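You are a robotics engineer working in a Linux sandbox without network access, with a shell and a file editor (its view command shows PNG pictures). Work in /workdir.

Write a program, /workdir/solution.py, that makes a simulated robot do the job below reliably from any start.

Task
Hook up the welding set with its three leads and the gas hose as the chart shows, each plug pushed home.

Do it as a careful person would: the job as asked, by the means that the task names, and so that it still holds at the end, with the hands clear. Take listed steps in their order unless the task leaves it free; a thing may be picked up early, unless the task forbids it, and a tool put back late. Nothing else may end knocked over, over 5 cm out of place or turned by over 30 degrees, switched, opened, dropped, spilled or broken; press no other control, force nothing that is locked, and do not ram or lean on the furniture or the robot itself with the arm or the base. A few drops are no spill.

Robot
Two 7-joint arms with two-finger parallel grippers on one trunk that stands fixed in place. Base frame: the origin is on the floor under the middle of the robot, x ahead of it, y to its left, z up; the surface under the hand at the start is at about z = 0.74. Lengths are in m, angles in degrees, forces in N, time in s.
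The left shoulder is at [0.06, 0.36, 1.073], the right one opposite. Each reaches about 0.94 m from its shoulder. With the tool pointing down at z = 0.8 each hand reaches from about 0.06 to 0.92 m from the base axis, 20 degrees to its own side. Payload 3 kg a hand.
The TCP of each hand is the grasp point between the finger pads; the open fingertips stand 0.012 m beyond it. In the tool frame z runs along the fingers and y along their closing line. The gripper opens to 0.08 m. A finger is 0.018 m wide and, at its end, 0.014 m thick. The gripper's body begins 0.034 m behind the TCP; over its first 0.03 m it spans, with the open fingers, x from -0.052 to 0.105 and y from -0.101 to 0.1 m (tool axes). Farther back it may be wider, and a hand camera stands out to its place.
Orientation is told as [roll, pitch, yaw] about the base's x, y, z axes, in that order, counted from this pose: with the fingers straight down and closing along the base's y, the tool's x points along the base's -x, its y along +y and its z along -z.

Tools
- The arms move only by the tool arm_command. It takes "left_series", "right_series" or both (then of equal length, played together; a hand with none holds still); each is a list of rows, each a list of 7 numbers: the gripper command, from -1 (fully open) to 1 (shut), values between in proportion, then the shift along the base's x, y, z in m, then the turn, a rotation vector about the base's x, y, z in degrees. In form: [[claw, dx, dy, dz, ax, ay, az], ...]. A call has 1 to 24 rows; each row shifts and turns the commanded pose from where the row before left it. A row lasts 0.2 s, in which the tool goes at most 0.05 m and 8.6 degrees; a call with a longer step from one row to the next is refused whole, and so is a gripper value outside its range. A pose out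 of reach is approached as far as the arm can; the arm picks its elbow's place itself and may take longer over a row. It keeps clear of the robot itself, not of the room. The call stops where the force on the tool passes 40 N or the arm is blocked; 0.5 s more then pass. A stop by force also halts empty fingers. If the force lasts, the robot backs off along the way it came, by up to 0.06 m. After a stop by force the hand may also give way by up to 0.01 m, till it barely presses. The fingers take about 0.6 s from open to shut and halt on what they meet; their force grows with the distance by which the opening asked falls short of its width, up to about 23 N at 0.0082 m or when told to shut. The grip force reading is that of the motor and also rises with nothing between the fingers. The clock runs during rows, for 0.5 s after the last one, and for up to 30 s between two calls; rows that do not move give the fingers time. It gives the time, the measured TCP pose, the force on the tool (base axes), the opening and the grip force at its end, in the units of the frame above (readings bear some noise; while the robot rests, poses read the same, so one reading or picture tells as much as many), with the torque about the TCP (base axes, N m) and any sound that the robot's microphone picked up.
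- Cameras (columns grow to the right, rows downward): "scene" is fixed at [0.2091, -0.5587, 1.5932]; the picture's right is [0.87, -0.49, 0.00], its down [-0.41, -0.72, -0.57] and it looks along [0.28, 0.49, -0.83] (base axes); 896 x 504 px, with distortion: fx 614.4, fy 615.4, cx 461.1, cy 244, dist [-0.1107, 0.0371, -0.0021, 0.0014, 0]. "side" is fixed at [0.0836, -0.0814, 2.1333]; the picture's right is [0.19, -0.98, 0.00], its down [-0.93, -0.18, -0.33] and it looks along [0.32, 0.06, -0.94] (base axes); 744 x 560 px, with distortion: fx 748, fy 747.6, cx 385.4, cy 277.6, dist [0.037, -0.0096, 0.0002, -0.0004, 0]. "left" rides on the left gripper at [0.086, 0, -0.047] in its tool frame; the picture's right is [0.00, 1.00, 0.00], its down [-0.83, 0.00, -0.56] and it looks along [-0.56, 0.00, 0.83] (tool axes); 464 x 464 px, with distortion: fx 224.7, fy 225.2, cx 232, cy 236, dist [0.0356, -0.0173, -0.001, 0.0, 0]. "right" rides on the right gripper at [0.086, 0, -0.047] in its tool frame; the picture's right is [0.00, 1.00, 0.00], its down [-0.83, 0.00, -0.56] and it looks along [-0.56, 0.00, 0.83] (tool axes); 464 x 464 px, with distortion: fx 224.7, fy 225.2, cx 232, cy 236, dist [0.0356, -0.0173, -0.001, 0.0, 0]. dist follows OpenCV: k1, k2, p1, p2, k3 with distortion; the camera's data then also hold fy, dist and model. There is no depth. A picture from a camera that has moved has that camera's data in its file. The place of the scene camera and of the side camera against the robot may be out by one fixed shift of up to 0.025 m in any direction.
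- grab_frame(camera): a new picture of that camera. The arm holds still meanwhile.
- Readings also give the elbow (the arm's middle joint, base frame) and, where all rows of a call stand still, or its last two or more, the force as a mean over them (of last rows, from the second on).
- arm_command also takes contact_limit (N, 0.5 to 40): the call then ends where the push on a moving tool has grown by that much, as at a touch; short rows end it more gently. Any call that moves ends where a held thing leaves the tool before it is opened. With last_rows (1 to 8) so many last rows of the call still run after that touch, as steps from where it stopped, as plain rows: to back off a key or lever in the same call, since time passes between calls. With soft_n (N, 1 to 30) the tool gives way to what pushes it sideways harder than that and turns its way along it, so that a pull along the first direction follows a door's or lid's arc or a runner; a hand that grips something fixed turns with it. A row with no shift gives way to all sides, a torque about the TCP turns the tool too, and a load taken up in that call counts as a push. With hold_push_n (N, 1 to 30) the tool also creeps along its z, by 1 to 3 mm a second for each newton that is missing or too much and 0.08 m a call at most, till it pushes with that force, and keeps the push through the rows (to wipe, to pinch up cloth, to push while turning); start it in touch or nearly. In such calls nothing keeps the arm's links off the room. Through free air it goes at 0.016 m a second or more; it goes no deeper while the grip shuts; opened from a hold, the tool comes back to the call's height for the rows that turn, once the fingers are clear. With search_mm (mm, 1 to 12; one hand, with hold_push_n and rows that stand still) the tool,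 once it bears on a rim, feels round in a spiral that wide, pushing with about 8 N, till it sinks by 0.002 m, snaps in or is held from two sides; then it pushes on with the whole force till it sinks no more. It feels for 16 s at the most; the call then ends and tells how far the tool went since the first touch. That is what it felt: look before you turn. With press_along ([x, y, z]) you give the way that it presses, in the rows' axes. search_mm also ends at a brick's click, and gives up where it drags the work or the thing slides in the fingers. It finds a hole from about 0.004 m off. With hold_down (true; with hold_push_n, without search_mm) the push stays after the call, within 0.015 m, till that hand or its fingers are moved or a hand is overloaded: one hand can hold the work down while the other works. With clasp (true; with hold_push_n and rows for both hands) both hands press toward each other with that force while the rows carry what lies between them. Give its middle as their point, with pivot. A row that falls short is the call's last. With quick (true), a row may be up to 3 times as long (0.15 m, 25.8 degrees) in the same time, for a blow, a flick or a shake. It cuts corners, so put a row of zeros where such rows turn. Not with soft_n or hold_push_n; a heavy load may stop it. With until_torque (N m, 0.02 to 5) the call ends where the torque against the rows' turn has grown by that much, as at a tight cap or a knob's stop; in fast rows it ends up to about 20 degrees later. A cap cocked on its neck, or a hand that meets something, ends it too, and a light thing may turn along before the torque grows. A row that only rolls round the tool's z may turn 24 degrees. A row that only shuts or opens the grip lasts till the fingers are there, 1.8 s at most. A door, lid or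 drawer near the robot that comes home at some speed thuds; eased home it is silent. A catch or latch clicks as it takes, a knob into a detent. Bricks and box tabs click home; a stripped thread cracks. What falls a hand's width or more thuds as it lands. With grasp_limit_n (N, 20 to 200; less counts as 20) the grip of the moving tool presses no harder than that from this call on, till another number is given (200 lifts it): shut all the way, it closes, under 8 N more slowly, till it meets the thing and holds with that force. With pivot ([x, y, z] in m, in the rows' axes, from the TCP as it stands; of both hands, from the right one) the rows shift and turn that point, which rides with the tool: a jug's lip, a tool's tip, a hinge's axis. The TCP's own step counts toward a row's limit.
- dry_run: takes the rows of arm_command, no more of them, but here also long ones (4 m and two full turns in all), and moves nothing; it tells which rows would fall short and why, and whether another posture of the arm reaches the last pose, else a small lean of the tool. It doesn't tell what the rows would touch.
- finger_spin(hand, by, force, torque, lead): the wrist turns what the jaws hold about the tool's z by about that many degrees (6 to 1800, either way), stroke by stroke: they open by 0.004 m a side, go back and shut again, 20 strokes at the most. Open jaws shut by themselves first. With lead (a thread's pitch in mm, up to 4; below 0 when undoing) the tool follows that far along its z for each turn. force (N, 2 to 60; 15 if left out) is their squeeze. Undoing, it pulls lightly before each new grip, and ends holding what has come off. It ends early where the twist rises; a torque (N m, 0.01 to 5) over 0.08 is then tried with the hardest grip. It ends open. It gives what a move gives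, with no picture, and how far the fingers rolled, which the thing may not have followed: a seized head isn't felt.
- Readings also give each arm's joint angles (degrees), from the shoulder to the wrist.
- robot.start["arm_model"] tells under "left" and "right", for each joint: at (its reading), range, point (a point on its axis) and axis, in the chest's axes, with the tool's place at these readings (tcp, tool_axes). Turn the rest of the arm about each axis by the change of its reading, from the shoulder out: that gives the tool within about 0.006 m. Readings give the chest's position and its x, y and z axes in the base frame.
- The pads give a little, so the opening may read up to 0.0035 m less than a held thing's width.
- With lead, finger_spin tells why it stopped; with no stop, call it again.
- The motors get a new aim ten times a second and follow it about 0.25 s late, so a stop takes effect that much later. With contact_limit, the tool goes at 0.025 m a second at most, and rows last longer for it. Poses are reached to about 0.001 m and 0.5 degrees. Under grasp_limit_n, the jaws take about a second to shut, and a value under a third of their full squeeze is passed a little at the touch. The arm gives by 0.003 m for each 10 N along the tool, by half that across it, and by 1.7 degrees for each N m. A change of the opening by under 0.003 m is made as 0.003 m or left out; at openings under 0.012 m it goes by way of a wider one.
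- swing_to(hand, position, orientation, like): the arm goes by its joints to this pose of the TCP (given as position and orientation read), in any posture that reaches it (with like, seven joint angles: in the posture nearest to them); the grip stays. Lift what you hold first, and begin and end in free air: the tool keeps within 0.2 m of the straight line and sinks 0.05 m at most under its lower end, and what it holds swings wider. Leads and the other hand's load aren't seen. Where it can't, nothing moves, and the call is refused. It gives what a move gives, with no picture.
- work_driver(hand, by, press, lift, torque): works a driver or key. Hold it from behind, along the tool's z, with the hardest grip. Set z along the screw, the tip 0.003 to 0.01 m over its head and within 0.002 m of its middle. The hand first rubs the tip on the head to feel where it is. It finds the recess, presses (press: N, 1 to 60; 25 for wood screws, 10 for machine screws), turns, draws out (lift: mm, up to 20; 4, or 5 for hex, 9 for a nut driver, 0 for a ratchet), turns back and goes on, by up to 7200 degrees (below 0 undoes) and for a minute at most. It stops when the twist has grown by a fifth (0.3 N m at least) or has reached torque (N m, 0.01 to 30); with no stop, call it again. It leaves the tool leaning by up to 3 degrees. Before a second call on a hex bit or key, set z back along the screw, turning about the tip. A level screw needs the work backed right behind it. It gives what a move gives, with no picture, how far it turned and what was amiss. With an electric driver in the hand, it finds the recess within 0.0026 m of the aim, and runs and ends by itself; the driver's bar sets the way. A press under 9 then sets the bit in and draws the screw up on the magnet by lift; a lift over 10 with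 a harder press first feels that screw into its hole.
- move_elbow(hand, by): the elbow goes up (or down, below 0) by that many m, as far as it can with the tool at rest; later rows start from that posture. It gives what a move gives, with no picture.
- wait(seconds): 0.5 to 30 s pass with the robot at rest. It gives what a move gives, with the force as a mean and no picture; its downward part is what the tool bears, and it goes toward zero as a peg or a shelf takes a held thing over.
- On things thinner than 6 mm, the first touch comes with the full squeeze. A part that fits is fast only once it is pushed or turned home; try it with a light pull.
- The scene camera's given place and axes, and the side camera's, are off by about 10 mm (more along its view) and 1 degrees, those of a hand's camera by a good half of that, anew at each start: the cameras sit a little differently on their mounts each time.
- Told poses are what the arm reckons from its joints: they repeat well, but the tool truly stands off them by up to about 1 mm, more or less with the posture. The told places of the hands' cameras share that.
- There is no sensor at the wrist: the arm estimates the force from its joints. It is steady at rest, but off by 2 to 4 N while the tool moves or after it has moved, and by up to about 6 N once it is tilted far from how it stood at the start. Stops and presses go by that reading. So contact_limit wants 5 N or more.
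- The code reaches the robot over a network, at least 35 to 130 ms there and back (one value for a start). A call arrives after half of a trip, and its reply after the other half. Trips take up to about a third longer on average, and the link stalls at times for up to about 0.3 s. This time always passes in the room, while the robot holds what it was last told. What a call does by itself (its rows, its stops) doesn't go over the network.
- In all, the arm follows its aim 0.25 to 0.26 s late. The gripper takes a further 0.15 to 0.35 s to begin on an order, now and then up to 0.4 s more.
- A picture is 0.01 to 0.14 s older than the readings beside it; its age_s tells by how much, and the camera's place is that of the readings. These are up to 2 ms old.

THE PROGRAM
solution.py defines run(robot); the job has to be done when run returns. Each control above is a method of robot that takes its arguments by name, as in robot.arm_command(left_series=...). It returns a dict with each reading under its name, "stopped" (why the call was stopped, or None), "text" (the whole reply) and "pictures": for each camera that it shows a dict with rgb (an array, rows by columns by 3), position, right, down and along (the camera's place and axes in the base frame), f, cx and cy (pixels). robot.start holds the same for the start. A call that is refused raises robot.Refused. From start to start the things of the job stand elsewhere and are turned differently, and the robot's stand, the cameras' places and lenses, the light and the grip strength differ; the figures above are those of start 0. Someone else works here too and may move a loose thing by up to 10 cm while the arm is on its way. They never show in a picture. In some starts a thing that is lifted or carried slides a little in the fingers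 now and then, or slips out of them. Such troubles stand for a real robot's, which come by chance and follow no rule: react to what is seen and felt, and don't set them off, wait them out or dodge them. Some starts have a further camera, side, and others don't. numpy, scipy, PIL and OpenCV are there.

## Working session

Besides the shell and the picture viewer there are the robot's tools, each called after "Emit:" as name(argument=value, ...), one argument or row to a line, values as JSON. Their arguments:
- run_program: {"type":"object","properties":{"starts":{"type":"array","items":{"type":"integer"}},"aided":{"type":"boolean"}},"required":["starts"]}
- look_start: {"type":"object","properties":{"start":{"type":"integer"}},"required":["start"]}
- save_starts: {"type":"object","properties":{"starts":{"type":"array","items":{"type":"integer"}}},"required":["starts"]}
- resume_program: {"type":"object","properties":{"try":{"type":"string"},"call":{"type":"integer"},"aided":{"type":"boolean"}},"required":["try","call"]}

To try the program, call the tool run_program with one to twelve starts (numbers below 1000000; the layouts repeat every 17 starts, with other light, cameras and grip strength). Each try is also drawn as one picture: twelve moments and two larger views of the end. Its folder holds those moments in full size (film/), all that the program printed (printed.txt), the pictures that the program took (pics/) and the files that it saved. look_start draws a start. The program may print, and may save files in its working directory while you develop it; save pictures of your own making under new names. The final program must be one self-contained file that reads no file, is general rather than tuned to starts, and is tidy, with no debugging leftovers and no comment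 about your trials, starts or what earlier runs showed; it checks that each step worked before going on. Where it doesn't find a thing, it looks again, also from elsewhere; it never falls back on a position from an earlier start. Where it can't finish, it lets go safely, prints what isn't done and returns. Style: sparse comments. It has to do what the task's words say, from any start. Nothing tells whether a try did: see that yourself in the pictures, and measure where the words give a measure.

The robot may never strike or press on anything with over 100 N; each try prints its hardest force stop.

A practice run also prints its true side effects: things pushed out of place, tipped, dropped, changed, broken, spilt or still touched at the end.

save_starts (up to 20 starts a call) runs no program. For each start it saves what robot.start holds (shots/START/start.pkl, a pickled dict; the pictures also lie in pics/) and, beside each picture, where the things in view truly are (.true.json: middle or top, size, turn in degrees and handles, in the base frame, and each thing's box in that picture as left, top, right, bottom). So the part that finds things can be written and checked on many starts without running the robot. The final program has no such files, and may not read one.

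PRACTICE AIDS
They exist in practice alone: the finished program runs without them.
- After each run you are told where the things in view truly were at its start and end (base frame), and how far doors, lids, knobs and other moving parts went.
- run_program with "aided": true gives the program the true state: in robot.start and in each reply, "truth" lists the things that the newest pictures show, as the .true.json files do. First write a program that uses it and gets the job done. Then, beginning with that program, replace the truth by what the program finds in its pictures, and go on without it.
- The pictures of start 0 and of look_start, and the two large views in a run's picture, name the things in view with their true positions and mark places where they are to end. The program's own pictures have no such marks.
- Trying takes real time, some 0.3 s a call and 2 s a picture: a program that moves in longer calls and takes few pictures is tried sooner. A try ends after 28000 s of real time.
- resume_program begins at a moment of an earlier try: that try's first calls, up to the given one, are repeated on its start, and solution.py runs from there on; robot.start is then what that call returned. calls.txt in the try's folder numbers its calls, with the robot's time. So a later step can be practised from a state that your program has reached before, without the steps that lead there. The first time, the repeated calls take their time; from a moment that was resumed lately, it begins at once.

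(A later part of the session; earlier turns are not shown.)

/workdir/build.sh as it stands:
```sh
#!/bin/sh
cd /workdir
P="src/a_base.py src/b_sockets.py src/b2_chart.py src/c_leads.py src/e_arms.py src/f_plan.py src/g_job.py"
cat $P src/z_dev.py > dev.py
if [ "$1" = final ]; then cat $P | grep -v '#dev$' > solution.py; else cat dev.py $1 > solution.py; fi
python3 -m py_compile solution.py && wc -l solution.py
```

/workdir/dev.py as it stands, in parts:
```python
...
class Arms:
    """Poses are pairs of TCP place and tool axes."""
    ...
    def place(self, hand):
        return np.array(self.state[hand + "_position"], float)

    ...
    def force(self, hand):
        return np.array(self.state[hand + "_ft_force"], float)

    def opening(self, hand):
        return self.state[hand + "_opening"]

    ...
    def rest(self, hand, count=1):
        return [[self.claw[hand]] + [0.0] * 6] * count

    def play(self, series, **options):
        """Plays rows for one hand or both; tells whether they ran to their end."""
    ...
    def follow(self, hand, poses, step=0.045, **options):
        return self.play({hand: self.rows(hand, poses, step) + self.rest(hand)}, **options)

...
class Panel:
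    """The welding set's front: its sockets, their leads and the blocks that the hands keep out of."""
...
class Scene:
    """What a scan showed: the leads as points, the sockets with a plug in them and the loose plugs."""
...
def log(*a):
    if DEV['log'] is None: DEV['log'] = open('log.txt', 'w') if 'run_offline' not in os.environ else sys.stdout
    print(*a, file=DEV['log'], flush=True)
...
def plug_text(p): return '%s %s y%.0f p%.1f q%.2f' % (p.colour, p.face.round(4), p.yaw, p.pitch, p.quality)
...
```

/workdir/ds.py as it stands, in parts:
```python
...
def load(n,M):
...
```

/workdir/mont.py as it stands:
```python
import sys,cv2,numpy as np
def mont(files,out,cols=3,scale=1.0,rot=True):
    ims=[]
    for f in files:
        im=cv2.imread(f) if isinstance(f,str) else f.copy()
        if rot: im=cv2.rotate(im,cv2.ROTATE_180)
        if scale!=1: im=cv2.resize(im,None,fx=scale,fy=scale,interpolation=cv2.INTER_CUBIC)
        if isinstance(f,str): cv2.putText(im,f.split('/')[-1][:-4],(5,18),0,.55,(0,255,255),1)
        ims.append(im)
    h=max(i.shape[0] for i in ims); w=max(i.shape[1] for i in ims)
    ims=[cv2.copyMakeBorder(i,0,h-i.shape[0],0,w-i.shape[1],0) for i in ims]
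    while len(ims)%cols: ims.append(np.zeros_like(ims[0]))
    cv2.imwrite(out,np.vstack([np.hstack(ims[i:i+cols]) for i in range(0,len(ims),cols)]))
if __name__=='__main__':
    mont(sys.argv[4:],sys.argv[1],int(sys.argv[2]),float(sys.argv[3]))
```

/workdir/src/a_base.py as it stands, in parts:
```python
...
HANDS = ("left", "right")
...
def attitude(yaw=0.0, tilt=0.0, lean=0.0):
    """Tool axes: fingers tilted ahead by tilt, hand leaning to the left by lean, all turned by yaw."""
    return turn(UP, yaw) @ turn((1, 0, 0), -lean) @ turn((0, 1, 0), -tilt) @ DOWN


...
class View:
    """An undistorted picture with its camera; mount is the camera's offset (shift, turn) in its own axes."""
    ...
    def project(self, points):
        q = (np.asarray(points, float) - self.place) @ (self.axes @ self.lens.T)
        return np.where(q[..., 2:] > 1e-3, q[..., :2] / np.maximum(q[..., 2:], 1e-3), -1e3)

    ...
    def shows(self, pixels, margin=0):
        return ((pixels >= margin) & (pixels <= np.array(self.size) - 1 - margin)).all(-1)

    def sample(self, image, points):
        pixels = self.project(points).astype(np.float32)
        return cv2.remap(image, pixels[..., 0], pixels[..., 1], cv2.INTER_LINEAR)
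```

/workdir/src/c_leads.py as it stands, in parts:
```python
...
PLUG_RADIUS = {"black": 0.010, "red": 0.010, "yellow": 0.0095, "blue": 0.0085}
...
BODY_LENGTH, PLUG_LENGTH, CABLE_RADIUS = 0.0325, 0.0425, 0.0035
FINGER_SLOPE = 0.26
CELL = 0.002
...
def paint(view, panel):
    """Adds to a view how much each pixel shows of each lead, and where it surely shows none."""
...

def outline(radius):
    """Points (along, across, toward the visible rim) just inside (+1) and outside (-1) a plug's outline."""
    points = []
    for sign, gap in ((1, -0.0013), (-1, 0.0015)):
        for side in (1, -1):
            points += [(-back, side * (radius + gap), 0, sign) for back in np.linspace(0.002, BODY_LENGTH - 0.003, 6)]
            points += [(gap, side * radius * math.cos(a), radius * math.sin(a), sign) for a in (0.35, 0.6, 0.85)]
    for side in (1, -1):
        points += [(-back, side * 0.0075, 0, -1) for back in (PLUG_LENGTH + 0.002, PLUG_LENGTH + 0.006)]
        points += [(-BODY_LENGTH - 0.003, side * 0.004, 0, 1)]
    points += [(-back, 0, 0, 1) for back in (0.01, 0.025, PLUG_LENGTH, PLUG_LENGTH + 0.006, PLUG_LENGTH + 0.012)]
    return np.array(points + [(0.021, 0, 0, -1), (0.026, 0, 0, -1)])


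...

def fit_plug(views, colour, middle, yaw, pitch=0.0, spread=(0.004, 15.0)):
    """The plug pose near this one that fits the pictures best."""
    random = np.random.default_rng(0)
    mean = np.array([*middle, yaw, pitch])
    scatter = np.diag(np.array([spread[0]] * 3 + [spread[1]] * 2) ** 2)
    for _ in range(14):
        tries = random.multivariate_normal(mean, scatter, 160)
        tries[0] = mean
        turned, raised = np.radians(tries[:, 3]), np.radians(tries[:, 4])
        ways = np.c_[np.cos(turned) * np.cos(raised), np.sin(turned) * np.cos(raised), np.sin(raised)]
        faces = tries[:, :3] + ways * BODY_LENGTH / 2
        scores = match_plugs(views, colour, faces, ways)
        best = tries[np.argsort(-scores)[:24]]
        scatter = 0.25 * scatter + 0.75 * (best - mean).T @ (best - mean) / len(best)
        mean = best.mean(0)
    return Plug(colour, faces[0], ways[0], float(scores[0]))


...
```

```bash
cd /workdir && cat > lg.sh <<'EOF'
#!/bin/sh
# lg.sh run n  : n-th job of a run
awk -v n=$2 '/^JOB/{k++} k==n&&!d{print} k==n&&/^RESULT/{d=1}' runs/$1/log.txt | cut -c1-${3:-170}
EOF
chmod +x lg.sh; grep "JOB\|RESULT" runs/014_start0/log.txt | cut -c1-120 | sed -n 3,10p; ./lg.sh 014_start0 3; ./lg.sh 014_start6 1;  ./lg.sh 014_start6 2; ./lg.sh 014_start6 3; ./lg.sh 014_start6 7
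```

```text
JOB left red [0.4948 0.0011 0.75  ] y35 p0.0 q0.94->2 cost -0.90 crowd 0.00 tilt 28 twist 0 w 0.040
RESULT 2 True
JOB left black [0.5067 0.2373 0.75  ] y-29 p0.0 q0.83->1 cost -0.31 crowd 0.00 tilt 28 twist 0 w 0.040
RESULT 1 False
JOB left black [0.5068 0.2376 0.75  ] y-28 p0.0 q0.79->1 cost -0.31 crowd 0.00 tilt 28 twist 0 w 0.040
RESULT 1 False
JOB left black [0.5067 0.2375 0.75  ] y-29 p0.0 q0.80->1 cost -0.31 crowd 0.00 tilt 28 twist 0 w 0.040
RESULT 1 False
JOB left black [0.5067 0.2373 0.75  ] y-29 p0.0 q0.83->1 cost -0.31 crowd 0.00 tilt 28 twist 0 w 0.040
     t180.0 l [0.449  0.2682 0.8147] [0.3, -27.8, -29.0] F [-1.8, 1.2, -0.2] o 0.04 0.1  
  close 0.74 black [0.5036 0.2398 0.7529] y-28 p10.3 q0.74 -> black [0.507  0.2375 0.7511] y-29 p5.9 q0.85
     t181.2 l [0.4512 0.2676 0.8108] [0.2, -28.6, -28.9] F [-1.8, 0.7, -0.6] o 0.04 0.0  
     t182.5 l [0.4565 0.2662 0.8045] [-0.4, -28.7, -28.6] F [-1.1, 0.8, -1.8] o 0.04 0.1  
     t184.0 l [0.4564 0.266  0.8045] [-0.4, -28.7, -28.7] F [-0.8, 1.3, -2.0] o 0.0359 0.1  
     t185.4 l [0.431  0.2803 0.8562] [-0.3, -28.7, -28.6] F [-2.7, -0.3, 0.5] o 0.0359 0.0  
RESULT 1 False
JOB right red [0.643  0.1009 0.75  ] y11 p0.0 q0.94->5 cost -0.60 crowd 0.00 tilt 28 twist 0 w 0.040
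     t77.1 r [0.5786 0.0874 0.8149] [-0.1, -28.1, 11.0] F [-1.0, 0.8, 1.1] o 0.04 0.0  
  close 0.69 red [0.6374 0.0989 0.7558] y12 p5.8 q0.69 -> red [0.6431 0.1006 0.7524] y11 p3.9 q0.87
     t79.5 r [0.5931 0.0911 0.7825] [0.1, -31.8, 10.8] F [-0.7, 1.9, 0.2] o 0.04 0.2  
     t81.5 r [0.608  0.0938 0.7571] [0.0, -32.1, 10.8] F [-2.0, 0.6, 3.2] o 0.04 0.1  
     t83.3 r [0.6079 0.0938 0.757 ] [0.0, -32.0, 10.8] F [-2.6, 0.6, 2.3] o 0.0196 29.7  
     t87.5 r [ 0.6179 -0.1204  0.7965] [0.1, -28.0, -0.1] F [-1.4, 1.7, 0.3] o 0.0196 30.4  
  ready True home [ 0.6399 -0.1208  0.7974]
     t88.7 r [ 0.6236 -0.1207  0.7976] [0.1, -28.0, -0.2] F [-1.2, 1.4, -0.3] o 0.0196 29.8  
     t89.7 r [ 0.6243 -0.1203  0.7974] [0.1, -27.9, -0.2] F [-6.4, 0.8, 0.7] o 0.0196 30.2  
     t90.7 r [ 0.6244 -0.1202  0.7973] [-0.3, -27.8, 0.3] F [-16.9, -1.1, 1.3] o 0.0196 30.0  
     t91.9 r [ 0.6253 -0.1195  0.7975] [-0.2, -27.5, 0.5] F [-27.1, -1.0, 3.0] o 0.0196 30.1  
     t93.1 r [ 0.6319 -0.1199  0.7972] [0.1, -27.9, -0.1] F [-26.9, -0.6, 2.5] o 0.0196 29.7  
     t94.1 r [ 0.6319 -0.12    0.7973] [0.1, -27.7, 0.0] F [-32.2, -0.5, 3.1] o 0.0196 30.1  
     t96.6 r [ 0.6317 -0.1198  0.7966] [0.1, -27.8, 0.0] F [-0.6, 1.7, 0.4] o 0.0356 0.0  
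     t98.0 r [ 0.6161 -0.1238  0.8503] [0.3, -28.8, -0.5] F [-0.6, 0.8, 0.0] o 0.0356 0.0  
RESULT 5 False
JOB left red [0.5827 0.0656 0.75  ] y38 p0.0 q0.93->2 cost -0.40 crowd 0.01 tilt 28 twist 0 w 0.040
     t128.0 l [0.5306 0.0252 0.8147] [-0.1, -28.3, 38.5] F [-4.0, -0.6, 0.0] o 0.04 0.1  
  close 0.72 red [0.5795 0.0648 0.7521] y41 p7.9 q0.72 -> red [0.5825 0.0659 0.75  ] y39 p0.0 q0.90
     t130.3 l [0.5444 0.0345 0.784 ] [0.2, -27.9, 38.5] F [-4.5, -2.2, -0.1] o 0.04 0.1  
     t132.6 l [0.5549 0.0448 0.7563] [0.2, -27.9, 38.5] F [-3.7, -2.9, 1.5] o 0.04 0.0  
     t134.3 l [0.5551 0.0446 0.7565] [-0.1, -28.1, 38.6] F [-3.5, -2.6, 0.5] o 0.0199 30.1  
     t138.5 l [0.6168 0.1216 0.7972] [-0.2, -28.0, 0.0] F [-2.8, -2.4, 0.8] o 0.0199 30.3  
  ready True home [0.6389 0.1206 0.7979]
     t139.7 l [0.6228 0.12   0.7984] [-0.1, -28.0, 0.0] F [-3.5, -1.5, 0.3] o 0.0199 30.1  
     t140.7 l [0.6242 0.1211 0.7979] [-0.1, -28.0, 0.0] F [-6.0, -1.3, -0.4] o 0.0199 30.0  
     t141.7 l [0.6243 0.1207 0.7974] [0.5, -27.6, 0.0] F [-12.8, 1.6, -0.1] o 0.0196 29.7  
     t142.9 l [0.6247 0.1203 0.7964] [0.1, -27.7, -0.2] F [-25.8, 0.9, -0.4] o 0.0196 29.9  
     t144.1 l [0.6281 0.12   0.7962] [0.2, -27.6, -0.3] F [-33.6, 0.5, -2.4] o 0.0196 30.0  
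     t146.4 l [0.628  0.1202 0.7953] [0.2, -27.7, -0.2] F [-3.9, -1.8, 0.4] o 0.0356 0.0  
     t147.8 l [0.6102 0.1201 0.8532] [-0.4, -28.4, 0.5] F [-2.4, -2.2, 0.9] o 0.0356 0.0  
RESULT 2 False
JOB left red [0.6596 0.0784 0.75  ] y-14 p0.0 q0.93->2 cost -0.38 crowd 0.00 tilt 28 twist 0 w 0.040
     t180.3 l [0.596  0.0947 0.8145] [-0.2, -28.1, -13.8] F [-3.2, -1.6, 0.3] o 0.0395 0.1  
  close 0.63 red [0.655  0.0806 0.7551] y-13 p14.8 q0.63 -> red [0.6594 0.0785 0.7526] y-14 p4.8 q0.90
     t182.7 l [0.6099 0.091  0.7829] [0.2, -32.6, -13.9] F [-3.4, -3.0, 0.3] o 0.0395 0.1  
     t184.9 l [0.6235 0.0867 0.7576] [-0.3, -32.6, -13.8] F [-2.7, -3.0, 2.5] o 0.0395 0.0  
     t186.7 l [0.6237 0.0867 0.7572] [-0.1, -32.4, -13.8] F [-4.4, -2.9, 3.7] o 0.0196 30.3  
     t189.9 l [0.6177 0.1202 0.7976] [0.1, -28.5, -0.2] F [-3.5, -1.2, 0.2] o 0.0196 30.5  
  ready True home [0.6389 0.1206 0.7982]
     t191.1 l [0.6225 0.1204 0.7984] [0.0, -28.0, -0.2] F [-3.6, -2.0, -0.1] o 0.0196 29.1  
     t192.1 l [0.6237 0.1207 0.7981] [0.1, -27.9, 0.2] F [-7.4, -1.5, 0.3] o 0.0196 30.2  
     t193.1 l [0.6238 0.1205 0.7978] [0.1, -27.8, 0.2] F [-14.9, -0.2, 1.8] o 0.0196 30.7  
     t194.3 l [0.6243 0.1194 0.7979] [-0.4, -27.7, -0.1] F [-26.8, 0.7, 1.8] o 0.0196 29.6  
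     t195.5 l [0.6288 0.1192 0.798 ] [0.3, -27.6, -0.3] F [-31.9, -0.3, 2.4] o 0.0196 29.7  
     t197.8 l [0.6288 0.1193 0.7976] [0.4, -27.6, -0.3] F [-4.3, -1.3, 0.4] o 0.0364 0.0  
     t199.4 l [0.6121 0.1213 0.8527] [-0.1, -28.6, -0.1] F [-2.7, -2.1, 0.7] o 0.0364 0.1  
RESULT 2 False
JOB left black [0.6151 0.3448 0.75  ] y28 p0.0 q0.86->0 cost -0.68 crowd 0.02 tilt 28 twist 0 w 0.040
     t387.6 l [0.5574 0.3153 0.8145] [0.0, -28.3, 27.8] F [-3.9, -1.5, 0.7] o 0.0395 0.0  
  close 0.71 black [0.6087 0.342  0.753 ] y29 p8.4 q0.71 -> black [0.615 0.345 0.75 ] y28 p0.0 q0.87
     t390.0 l [0.5719 0.3212 0.7833] [0.2, -27.9, 27.7] F [-3.8, -1.7, 1.1] o 0.0395 0.0  
     t392.0 l [0.5838 0.3297 0.7571] [-0.2, -27.7, 27.5] F [-3.5, -2.6, 0.6] o 0.0395 0.1  
     t393.8 l [0.5838 0.3297 0.7572] [-0.2, -27.7, 27.5] F [-3.5, -2.1, 0.5] o 0.0204 30.2  
     t397.4 l [0.6171 0.3063 0.7977] [0.0, -28.0, 0.4] F [-3.5, -2.4, -0.7] o 0.0204 30.2  
  ready True home [0.6386 0.3062 0.7978]
     t398.6 l [0.6224 0.3058 0.7977] [0.0, -28.0, -0.1] F [-3.8, -2.8, -0.2] o 0.0204 29.7  
     t399.6 l [0.6244 0.306  0.7976] [0.0, -28.0, -0.1] F [-3.4, -3.2, 0.4] o 0.0204 29.8  
     t400.6 l [0.6252 0.3064 0.7981] [0.1, -27.9, -0.2] F [-7.6, -4.0, -0.5] o 0.0204 30.2  
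     t401.6 l [0.6252 0.3067 0.7969] [-0.2, -27.8, 0.1] F [-17.7, -2.9, -0.3] o 0.0204 30.0  
     t402.8 l [0.6278 0.3058 0.7975] [0.1, -27.8, 0.1] F [-26.9, -2.3, 1.7] o 0.0196 29.6  
     t404.0 l [0.6295 0.3059 0.796 ] [0.0, -27.5, 0.0] F [-34.2, -2.5, -0.8] o 0.0196 29.6  
     t406.3 l [0.6295 0.3059 0.7957] [0.0, -27.5, 0.0] F [-2.9, -1.9, 1.0] o 0.0364 0.0  
     t407.9 l [0.6125 0.3065 0.8522] [0.2, -28.5, -0.1] F [-2.2, -1.7, 0.6] o 0.0364 0.2  
RESULT 0 False
```

```bash
cd /workdir && grep -n "" runs/014_start6/calls.txt | awk '/ 13[6-9]\.| 14[01]\./' | cut -c1-140 | head; cat > src/x_1.py <<'EOF'

def resume(robot, run, k=0):
    d=pickle.load(open('/workdir/runs/%s/scan%02d.pkl'%(run,k),'rb')); A=Arms(robot); A.mount=d['mount']
    for h in HANDS: A.claw[h]=1.0 if A.state[h+'_finger_force']>10 else 1-A.opening(h)/0.04
    return A,Panel(d['sockets'],d['wiring'])
def truth(robot,name):
    T={}
    for c in ('side','scene'):
        try:
            for t in robot.grab_frame(camera=c)['truth']:
                if t['name']==name+' plug': T[tuple(t['centre'])]=(t['centre'],t['yaw'],t['tilt'])
        except robot.Refused: pass
    return list(T.values())
EOF
cat > src/x_2.py <<'EOF'
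def run(robot):
    global log_call
    A,P=resume(robot,'014_start6'); h='left'; lc=log_call; log_call=lambda *a:None
    home=np.array([0.6389,0.1206,0.7979]); R=attitude(0,28)
    A.follow(h,[(home-[0.018,0,0],R)],0.004); log(A.place(h),truth(robot,'red'))
    for dz in (3,1.5,0,-1.5,-3):
        s=''
        for dy in (3,1.5,0,-1.5,-3):
            o=np.array([0,dy,dz])/1000
            A.follow(h,[(home+o-[0.018,0,0],R)],0.004); A.follow(h,[(home+o-[0.0175,0,0],R)],0.004); p=A.place(h)-home
            A.follow(h,[(home+o-[0.009,0,0],R)],0.001,contact_limit=7); q=A.place(h)-home
            s+=' | %4.1f %4.1f > %5.1f F%3.0f'%(p[1]*1e3,p[2]*1e3,q[0]*1e3,A.force(h)[0])
            A.follow(h,[(A.place(h)*[0,1,1]+[home[0]-0.018,0,0],R)],0.004)
        log(s)
    log(A.place(h),truth(robot,'red'),A.opening(h))
EOF
cat src/x_1.py src/x_2.py > /tmp/x.py; ./build.sh /tmp/x.py
```

```text
93:93 138.5 s arm_command
94:94 139.7 s arm_command
95:95 140.7 s arm_command
96:96 141.7 s arm_command
832 solution.py
```

Emit:
resume_program(
  try="runs/014_start6",
  call=93,
  aided=true,
)

```text
start 6: the program ran to its end; ended at 268 s after 105 calls; force stops 0; side effects: ws red a is still touched; picture: runs/015_start6/film.png
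truly, at the start (base frame, m): black lead middle [0.498, 0.352, 0.746]; black plug middle [0.619, 0.369, 0.75], turned -107.0 degrees; black plug middle [0.589, 0.27, 0.75], turned -107.0 degrees; red lead middle [0.512, 0.129, 0.746]; red plug middle [0.611, 0.201, 0.75], turned -79.0 degrees; red plug middle [0.631, 0.099, 0.75], turned -79.0 degrees; yellow lead middle [0.46, -0.034, 0.745]; yellow plug middle [0.581, -0.029, 0.75], turned -113.0 degrees; yellow plug middle [0.54, -0.125, 0.75], turned -113.0 degrees; blue hose middle [0.432, -0.236, 0.745]; blue plug middle [0.553, -0.212, 0.748], turned -103.0 degrees; blue plug middle [0.529, -0.313, 0.748], turned -103.0 degrees
truly, at the end (base frame, m): black lead middle [0.498, 0.352, 0.746]; black plug middle [0.619, 0.369, 0.75], turned -107.0 degrees; black plug middle [0.589, 0.27, 0.75], turned -107.0 degrees; red lead middle [0.519, 0.06, 0.764]; red plug middle [0.643, 0.118, 0.791], turned -91.0 degrees; red plug middle [0.598, -0.057, 0.751], turned -122.0 degrees; yellow lead middle [0.46, -0.034, 0.745]; yellow plug middle [0.582, -0.025, 0.75], turned -111.0 degrees; yellow plug middle [0.54, -0.125, 0.75], turned -113.0 degrees; blue hose middle [0.432, -0.236, 0.745]; blue plug middle [0.553, -0.212, 0.748], turned -103.0 degrees; blue plug middle [0.529, -0.313, 0.748], turned -103.0 degrees; square tube leg middle [0.445, -0.715, 0.795], turned -90.0 degrees; long apron middle [0.62, -0.508, 0.769], turned 0.0 degrees; long rib middle [0.62, -0.474, 0.769], turned 0.0 degrees; long rib middle [0.62, -0.542, 0.769], turned 0.0 degrees
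```

```bash
cd /workdir && cat $(ls -d runs/* | tail -1)/log.txt; grep -A9 "^sockets" runs/014_start6/log.txt | head -9; grep "^SCAN" runs/014_start{0,6,10}/log.txt | awk 'NR%12==0'
```

```text
[0.6207 0.1201 0.7983] [([0.643, 0.12, 0.793], -90.0, 87), ([0.598, -0.058, 0.751], -121.0, 89)]
 |  2.3  3.7 > -14.7 F -3 |  1.8  3.2 > -14.8 F -4 | -0.1  2.8 > -14.8 F -3 | -2.0  2.7 > -14.7 F -4 | -2.8  2.8 > -14.7 F -5
 |  2.6  0.6 > -14.5 F -4 |  1.4  1.5 > -14.5 F -4 | -0.6  1.8 > -14.8 F -3 | -1.8  0.9 > -14.6 F -4 | -3.4  1.3 > -14.5 F -4
 |  3.6  0.5 > -14.7 F -4 |  0.6  0.1 > -14.5 F -5 |  0.3  0.5 > -14.6 F -4 | -1.7  0.3 > -14.5 F -4 | -2.8  0.2 > -14.5 F -4
 |  3.5 -1.7 > -14.4 F -4 |  2.0 -1.1 > -14.5 F -4 |  0.2 -1.7 > -14.5 F -5 | -1.6 -0.9 > -14.3 F -5 | -3.3 -1.5 > -14.1 F -4
 |  3.3 -3.8 > -14.4 F -5 |  0.6 -2.9 > -13.8 F -3 |  0.3 -2.8 > -10.1 F -7 | -1.5 -3.4 > -12.7 F -4 | -3.4 -2.3 > -14.2 F -4
[0.6209 0.1179 0.795 ] [([0.643, 0.118, 0.791], -91.0, 91), ([0.598, -0.057, 0.751], -122.0, 89)] 0.0196
sockets [[ 0.6736  0.3062  0.7908]
 [ 0.6736  0.1837  0.791 ]
 [ 0.6739  0.1206  0.7909]
 [ 0.6742  0.0573  0.7908]
 [ 0.6748 -0.0573  0.7904]
 [ 0.6749 -0.1208  0.7904]
 [ 0.6754 -0.1841  0.7901]
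 [ 0.6757 -0.3069  0.7901]] [ 6  9 10 12 12 10  9  7] 0.3877509634827408
SCAN 0 t 70.3 plugged {}
runs/014_start0/log.txt:SCAN 11 t 518.3 plugged {2: [-0.2, -0.3, 1.2], 5: [-0.1, 0.8, 0.6]}
runs/014_start6/log.txt:SCAN 11 t 643.8 plugged {1: [-6.7, -0.9, 0.2], 2: [-0.8, -0.8, 0.9]}
runs/014_start10/log.txt:SCAN 11 t 502.7 plugged {1: [-4.8, 0.7, -0.5], 2: [0.4, 0.5, -2.0], 5: [2.0, 0.9, 0.8]}
```

```bash
cd /workdir
cat > src/x_2.py <<'EOF'
def run(robot):
    global log_call
    A,P=resume(robot,'014_start6'); h='left'; lc=log_call
    home=np.array([0.6389,0.1206,0.7979]); R=attitude(0,28)
    for dy,dz,mm in ((0,0,6),(3,-3,6),(-2,-7,6),(0,3,8),(4,0,8)):
        log('TRY',dy,dz); o=np.array([0,dy,dz])/1000
        A.follow(h,[(home+o-[0.017,0,0],R)],0.004)
        A.play({h:A.rest(h,3)},hold_push_n=8,search_mm=mm,press_along=[1,0,0])
        log(truth(robot,'red'))
        if A.snaps: break
        A.follow(h,[(A.place(h)*[0,1,1]+[home[0]-0.019,0,0],R)],0.004)
    log(A.state['text'])
EOF
cat src/x_1.py src/x_2.py > /tmp/x.py; ./build.sh /tmp/x.py
```

```text
829 solution.py
```

Emit:
resume_program(
  try="runs/014_start6",
  call=93,
  aided=true,
)

```text
start 6: the program ran to its end; ended at 214 s after 25 calls; force stops 0; side effects: ws red a is still touched; picture: runs/016_start6/film.png
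truly, at the start (base frame, m): black lead middle [0.498, 0.352, 0.746]; black plug middle [0.619, 0.369, 0.75], turned -107.0 degrees; black plug middle [0.589, 0.27, 0.75], turned -107.0 degrees; red lead middle [0.512, 0.129, 0.746]; red plug middle [0.611, 0.201, 0.75], turned -79.0 degrees; red plug middle [0.631, 0.099, 0.75], turned -79.0 degrees; yellow lead middle [0.46, -0.034, 0.745]; yellow plug middle [0.581, -0.029, 0.75], turned -113.0 degrees; yellow plug middle [0.54, -0.125, 0.75], turned -113.0 degrees; blue hose middle [0.432, -0.236, 0.745]; blue plug middle [0.553, -0.212, 0.748], turned -103.0 degrees; blue plug middle [0.529, -0.313, 0.748], turned -103.0 degrees
truly, at the end (base frame, m): black lead middle [0.498, 0.352, 0.746]; black plug middle [0.619, 0.369, 0.75], turned -107.0 degrees; black plug middle [0.589, 0.27, 0.75], turned -107.0 degrees; red lead middle [0.522, 0.064, 0.762]; red plug middle [0.643, 0.124, 0.804], turned -90.0 degrees; red plug middle [0.598, -0.056, 0.75], turned -122.0 degrees; yellow lead middle [0.461, -0.033, 0.745]; yellow plug middle [0.583, -0.024, 0.75], turned -112.0 degrees; yellow plug middle [0.54, -0.125, 0.75], turned -113.0 degrees; blue hose middle [0.432, -0.236, 0.745]; blue plug middle [0.553, -0.212, 0.748], turned -103.0 degrees; blue plug middle [0.529, -0.313, 0.748], turned -103.0 degrees; square tube leg middle [0.445, -0.715, 0.795], turned -90.0 degrees; long apron middle [0.62, -0.508, 0.769], turned 0.0 degrees; long rib middle [0.62, -0.474, 0.769], turned 0.0 degrees; long rib middle [0.62, -0.542, 0.769], turned 0.0 degrees
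```

```bash
cd /workdir && grep -v "^left\|^right\|^chest" $(ls -d runs/* | tail -1)/log.txt | cut -c1-400
```

```text
TRY 0 0
     t139.7 l [0.6221 0.1197 0.7982] [-0.1, -28.0, 0.0] F [-3.4, -1.7, 0.3] o 0.0199 29.9  
     t154.6 l [0.634  0.121  0.7957] [-0.2, -27.3, -0.4] F [-3.6, -3.2, -0.6] o 0.0196 30.0 stopped in row 3 (left hand): it sank and bears again, or is held from two sides; the commanded pose is now the measured one ['the left tool went since the first touch: [0.0052, 0.0005, -0.0022]']
[([0.656, 0.12, 0.791], -91.0, 88), ([0.598, -0.057, 0.751], -123.0, 89)]
     t156.4 l [0.6202 0.1206 0.7959] [-0.3, -28.1, 0.0] F [-2.1, -1.3, -0.1] o 0.0196 29.9  
TRY 3 -3
     t157.4 l [0.6216 0.1238 0.7947] [0.3, -28.0, -0.2] F [-2.6, -1.9, -0.1] o 0.0196 29.9  
     t163.5 l [0.6336 0.1207 0.795 ] [0.5, -27.8, -0.6] F [-3.3, -2.6, 0.1] o 0.0196 30.1 stopped in row 3 (left hand): it sank and bears again, or is held from two sides; the commanded pose is now the measured one ['the left tool went since the first touch: [0.009, -0.0034, 0.0006]']
[([0.656, 0.12, 0.79], -91.0, 89), ([0.598, -0.057, 0.751], -123.0, 89)]
     t165.3 l [0.6202 0.12   0.7946] [-0.1, -28.0, 0.1] F [-2.6, -2.8, -0.7] o 0.0196 29.9  
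TRY -2 -7
     t166.5 l [0.6218 0.119  0.7911] [-0.1, -28.0, 0.1] F [-2.9, -2.4, 0.0] o 0.0196 30.4  
     t172.4 l [0.6335 0.119  0.7954] [0.9, -27.5, 0.1] F [-3.2, -2.2, 0.5] o 0.0196 30.1 stopped in row 3 (left hand): it sank and bears again, or is held from two sides; the commanded pose is now the measured one ['the left tool went since the first touch: [0.0089, 0.0003, 0.0042]']
[([0.656, 0.119, 0.791], -89.0, 89), ([0.598, -0.057, 0.751], -123.0, 89)]
     t174.2 l [0.6203 0.1193 0.7957] [0.3, -27.7, -0.1] F [-2.3, -2.9, 1.0] o 0.0196 30.4  
TRY 0 3
     t175.3 l [0.6217 0.1199 0.8004] [-0.2, -28.3, 0.1] F [-3.2, -2.8, -1.3] o 0.0196 29.6  
     t192.7 l [0.6256 0.1246 0.8038] [-0.3, -27.8, 0.3] F [-12.9, -0.6, -2.3] o 0.0196 29.8  ['the left tool went since the first touch: [0.0007, 0.0041, 0.0041]']
[([0.647, 0.124, 0.801], -91.0, 97), ([0.598, -0.056, 0.75], -122.0, 90)]
     t194.1 l [0.6233 0.1231 0.8058] [-0.2, -28.4, -0.2] F [-4.2, -1.8, -1.2] o 0.0196 29.9  
TRY 4 0
     t195.5 l [0.6208 0.125  0.7987] [-0.2, -28.4, 0.3] F [-3.9, -1.3, 0.5] o 0.0196 29.9  
     t212.9 l [0.6264 0.1236 0.8041] [0.1, -27.9, 0.2] F [-9.8, 1.0, -0.4] o 0.0196 29.9  ['the left tool went since the first touch: [0.0008, -0.0014, 0.0061]']
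[([0.647, 0.124, 0.803], -90.0, 103), ([0.598, -0.056, 0.75], -122.0, 90)]
     t214.3 l [0.623  0.1236 0.805 ] [0.0, -28.0, 0.2] F [-3.6, -2.0, -0.3] o 0.0196 30.1  
time_s: 214.3
```

```bash
cd /workdir
ls runs/014_start10/pics | head -12; ls runs/014_start10/pics | wc -l; du -sh runs/014_start10; df -h /workdir | tail -1
cat > off.py <<'EOF'
import os; os.environ['run_offline']='1'
import glob,json,pickle,numpy as np,cv2
def index(run):
    L=[]
    for f in sorted(glob.glob(f'/workdir/runs/{run}/pics/*_left.json')+glob.glob(f'/workdir/runs/{run}/pics/*_right.json'),key=lambda f:int(f.split('/')[-1].split('_')[0])):
        if 'true' in f: continue
        L.append((f[:-5],np.array(json.load(open(f))['position'])))
    return L
def view(M,f,mount):
    d=json.load(open(f+'.json')); d['rgb']=cv2.imread(f+'.png')[:,:,::-1]; h=f.split('_')[-1]
    v=M.View(d,h,mount[h]); v.file=f; return v
def scan(M,run,k):
    """views of scan k, the panel, and the pictures after it up to next scan"""
    d=pickle.load(open(f'/workdir/runs/{run}/scan{k:02d}.pkl','rb')); P=M.Panel(d['sockets'],d['wiring']); L=index(run); n=len(d['places'])
    i=[i for i in range(len(L)-n+1) if all(np.allclose(L[i+j][1],d['places'][j][1],atol=2e-5) for j in range(n))][0]
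    V=[M.paint(view(M,f,d['mount']),P) for f,_ in L[i:i+n]]
    return V,P,[M.paint(view(M,f,d['mount']),P) for f,_ in L[i+n:i+n+1]]
EOF
python3 - <<'EOF'
s=open('/workdir/src/c_leads.py').read()
a=s.index("def outline("); b=s.index("def fit_plug(")
s=s[:a]+'''def outline(radius, faces, ways, eye):
    """Points on the plugs' outlines as seen from eye, and the outward directions there."""
    sight = faces - ways * BODY_LENGTH / 2 - eye
    sight /= np.linalg.norm(sight, axis=1)[:, None]
    across = np.cross(ways, sight)
    across /= np.linalg.norm(across, axis=1)[:, None]
    onward = np.cross(sight, across)
    rim = np.cross(across, ways) * -np.sign(np.sum(ways * sight, 1))[:, None]
    spots, outward = [], []
    for side in (across, -across):
        for back in np.linspace(0.002, BODY_LENGTH, 6):
            spots.append(faces - back * ways + radius * side)
            outward.append(side)
        for angle in (0.6, 0.8, 1.0):
            spots.append(faces + radius * (math.cos(angle) * side + math.sin(angle) * rim))
            outward.append(onward)
        for angle in (0.35, 0.7):
            normal = math.cos(angle) * side - math.sin(angle) * onward
            spots.append(faces - BODY_LENGTH * ways + radius * normal)
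            outward.append(normal)
    return np.stack(spots, 1), np.stack(outward, 1)


def match_plugs(views, colour, faces, ways):
    """How well each of these plug poses fits the pictures, up to about 1."""
    spine = faces[:, None] + ways[:, None] * np.array([-0.01, -0.025, -0.043, -0.049, -0.055, 0.021, 0.026])[:, None]
    total, known = np.zeros(len(faces)), np.zeros(len(faces))
    for view in views:
        spots, outward = outline(PLUG_RADIUS[colour], faces, ways, view.place)
        inside = view.sample(view.signed[colour], np.hstack([spots - EDGE * outward, spine[:, :5]]))
        outside = view.sample(view.signed[colour], np.hstack([spots + EDGE * outward, spine[:, 5:]]))
        total += inside.sum(1) - outside.sum(1)
        known += np.abs(inside).sum(1) + np.abs(outside).sum(1)
    return total / (0.75 * known + 0.25 * known.max() + 10)


'''+s[b:]
s=s.replace("FINGER_SLOPE = 0.26","FINGER_SLOPE, EDGE = 0.26, 0.0014")
open('/workdir/src/c_leads.py','w').write(s)
EOF
./build.sh; python3 t_lead.py $(seq 0 16) | cut -c1-150 | tail -4
cat > t_close.py <<'EOF'
import off, dev as M, numpy as np, re, sys
for run in sys.argv[1:]:
    jobs=[l for l in open(f'runs/{run}/log.txt') if l.startswith('JOB')]
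    for k,l in enumerate(jobs[:9]):
        V,P,C=off.scan(M,run,k); sc=M.Scene(V,P)
        c=l.split()[2]; f=np.array(re.search(r'\[(.*?)\]',l).group(1).split(),float)
        p=min(sc.loose,key=lambda p:np.linalg.norm(p.face-f))
        a=M.fit_plug(V,c,p.middle,p.yaw,p.pitch,(0.002,4)); b=M.fit_plug(C,c,p.middle,p.yaw,p.pitch,(0.001,2)); d=M.fit_plug(V+C*2,c,p.middle,p.yaw,p.pitch,(0.002,4))
        print(k,M.plug_text(a),'|',M.plug_text(b)[len(c):],'|',M.plug_text(d)[len(c):],{s:((p.face-P.sockets[s])*1e3).round(1).tolist() for s,p in sc.plugged.items() if s<2})
EOF
python3 t_close.py 014_start6 014_start10
```

```text
000_left.json
000_left.png
000_right.json
000_right.png
000_scene.json
000_scene.png
000_side.json
000_side.png
005_left.json
005_left.png
008_right.json
008_right.png
302
51M	runs/014_start10
/dev/vda        252G  2.2G   79G   3% /
810 solution.py
black [-0.29  0.01  0.   -0.05  0.    0.86] [0.79 1.21 1.88 1.64 3.43 0.06]
red [-0.33 -0.02  0.   -0.17  0.    0.94] [0.71 0.77 0.77 0.57 1.94 0.03]
yellow [ 0.78 -0.03 -0.5  -0.55  0.    0.84] [0.69 0.63 0.33 0.65 1.04 0.04]
blue [-1.25  0.18  0.5  -0.11  0.    0.86] [0.84 0.84 0.61 0.72 0.82 0.04]
0 red [0.6434 0.1009 0.7513] y11 p-0.2 q0.96 |  [0.6392 0.0982 0.7552] y10 p3.1 q0.78 |  [0.6433 0.1005 0.7522] y11 p2.5 q0.90 {}
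1 red [0.5828 0.0658 0.7508] y38 p-3.8 q0.94 |  [0.5783 0.0637 0.7518] y38 p-8.8 q0.76 |  [0.5826 0.066  0.7502] y38 p-5.0 q0.92 {}
2 red [0.6598 0.0783 0.7511] y-14 p-0.1 q0.94 |  [0.6544 0.0803 0.7553] y-14 p4.0 q0.73 |  [0.6597 0.0783 0.7521] y-14 p2.2 q0.91 {}
3 red [0.658  0.0997 0.7515] y-8 p0.7 q0.95 |  [0.654  0.1016 0.755 ] y-8 p4.7 q0.74 |  [0.6577 0.0998 0.753 ] y-9 p4.3 q0.93 {}
4 red [0.6569 0.0962 0.7512] y-11 p0.0 q0.95 |  [0.6539 0.0977 0.7543] y-10 p4.0 q0.76 |  [0.6568 0.0965 0.7531] y-10 p4.4 q0.94 {}
5 black [0.6005 0.2661 0.7529] y-19 p4.3 q0.80 |  [0.5948 0.2688 0.754 ] y-19 p2.3 q0.77 |  [0.6007 0.2667 0.7517] y-18 p1.9 q0.82 {}
6 black [0.6149 0.3447 0.7516] y28 p0.4 q0.87 |  [0.6118 0.3436 0.7522] y28 p2.2 q0.79 |  [0.6149 0.345  0.7515] y28 p1.2 q0.90 {1: [-1.6, -0.8, 0.4]}
7 black [0.6582 0.2991 0.7494] y2 p-6.1 q0.64 |  [0.6263 0.3007 0.7602] y6 p-13.4 q0.68 |  [0.6581 0.2999 0.7487] y3 p-8.0 q0.60 {1: [-1.6, -0.5, 0.4]}
8 black [0.658  0.3073 0.7539] y6 p3.4 q0.64 |  [0.6428 0.3066 0.7496] y12 p-5.4 q0.44 |  [0.658  0.3074 0.7539] y6 p3.4 q0.60 {1: [-1.3, -1.2, 0.9]}
0 red [0.4924 0.1344 0.7501] y-18 p-0.6 q0.93 |  [0.4946 0.1327 0.7514] y-18 p4.1 q0.81 |  [0.4924 0.134  0.751 ] y-18 p0.9 q0.92 {}
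1 red [0.497  0.164  0.7508] y37 p-2.4 q0.96 |  [0.4904 0.1589 0.7535] y37 p-9.7 q0.76 |  [0.4971 0.164  0.751 ] y37 p-2.4 q0.95 {}
2 black [0.4893 0.3264 0.7502] y-13 p0.6 q0.90 |  [0.4936 0.3249 0.7498] y-13 p4.9 q0.82 |  [0.4892 0.3263 0.7507] y-13 p1.8 q0.92 {}
3 black [0.5153 0.4353 0.7502] y27 p-2.8 q0.88 |  [0.5124 0.4344 0.753 ] y28 p2.6 q0.78 |  [0.5151 0.4354 0.7512] y28 p0.3 q0.89 {1: [-1.0, 1.0, -1.3]}
4 black [0.5153 0.4356 0.7501] y27 p-1.9 q0.89 |  [0.5118 0.4341 0.7528] y29 p3.2 q0.77 |  [0.5151 0.4356 0.7512] y28 p-0.0 q0.89 {1: [-1.2, 0.9, -1.2]}
5 black [0.515  0.4356 0.7499] y27 p-3.8 q0.88 |  [0.5111 0.4334 0.7533] y28 p3.3 q0.77 |  [0.515  0.4353 0.7521] y27 p2.2 q0.88 {1: [-1.2, 0.8, -0.1]}
6 black [0.5152 0.4353 0.7497] y27 p-3.6 q0.88 |  [0.5113 0.4336 0.7534] y29 p2.5 q0.76 |  [0.5153 0.4354 0.7521] y27 p2.2 q0.88 {1: [-1.0, 0.6, -1.3]}
7 black [0.515  0.4352 0.751 ] y27 p-1.6 q0.90 |  [0.5117 0.4337 0.7533] y29 p2.9 q0.76 |  [0.5149 0.4352 0.7517] y28 p-0.4 q0.90 {1: [-1.1, 1.0, -1.0]}
8 black [0.515  0.4355 0.7505] y27 p-2.0 q0.88 |  [0.5134 0.4344 0.7527] y28 p2.2 q0.77 |  [0.5154 0.4353 0.752 ] y27 p1.9 q0.89 {1: [-1.0, 1.0, -1.4]}
```

```bash
cd /workdir && cat > t_zoom.py <<'EOF'
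import off, dev as M, numpy as np, cv2, sys
from mont import mont
run,k,c=sys.argv[1],int(sys.argv[2]),sys.argv[3]; pt=np.array(sys.argv[4:7],float)
V,P,C=off.scan(M,run,k); A=[];B=[]
for v in V+C:
    p=v.project(pt)
    if not v.shows(p,5) or p[1]>300: continue
    crop=lambda im:cv2.resize(cv2.getRectSubPix(im,(64,72),tuple(map(float,p))),None,fx=4,fy=4,interpolation=0)
    A.append(crop(np.clip(v.rgb[:,:,::-1]*1.6,0,255).astype(np.uint8))); B.append(crop(cv2.cvtColor((v.signed[c]*127+128).astype(np.uint8),cv2.COLOR_GRAY2BGR)))
mont(A+B,'v/b.png',len(A),1.0,True)
EOF
python3 t_zoom.py 014_start6 7 black 0.645 0.3 0.75
```

```text
(no output)
```

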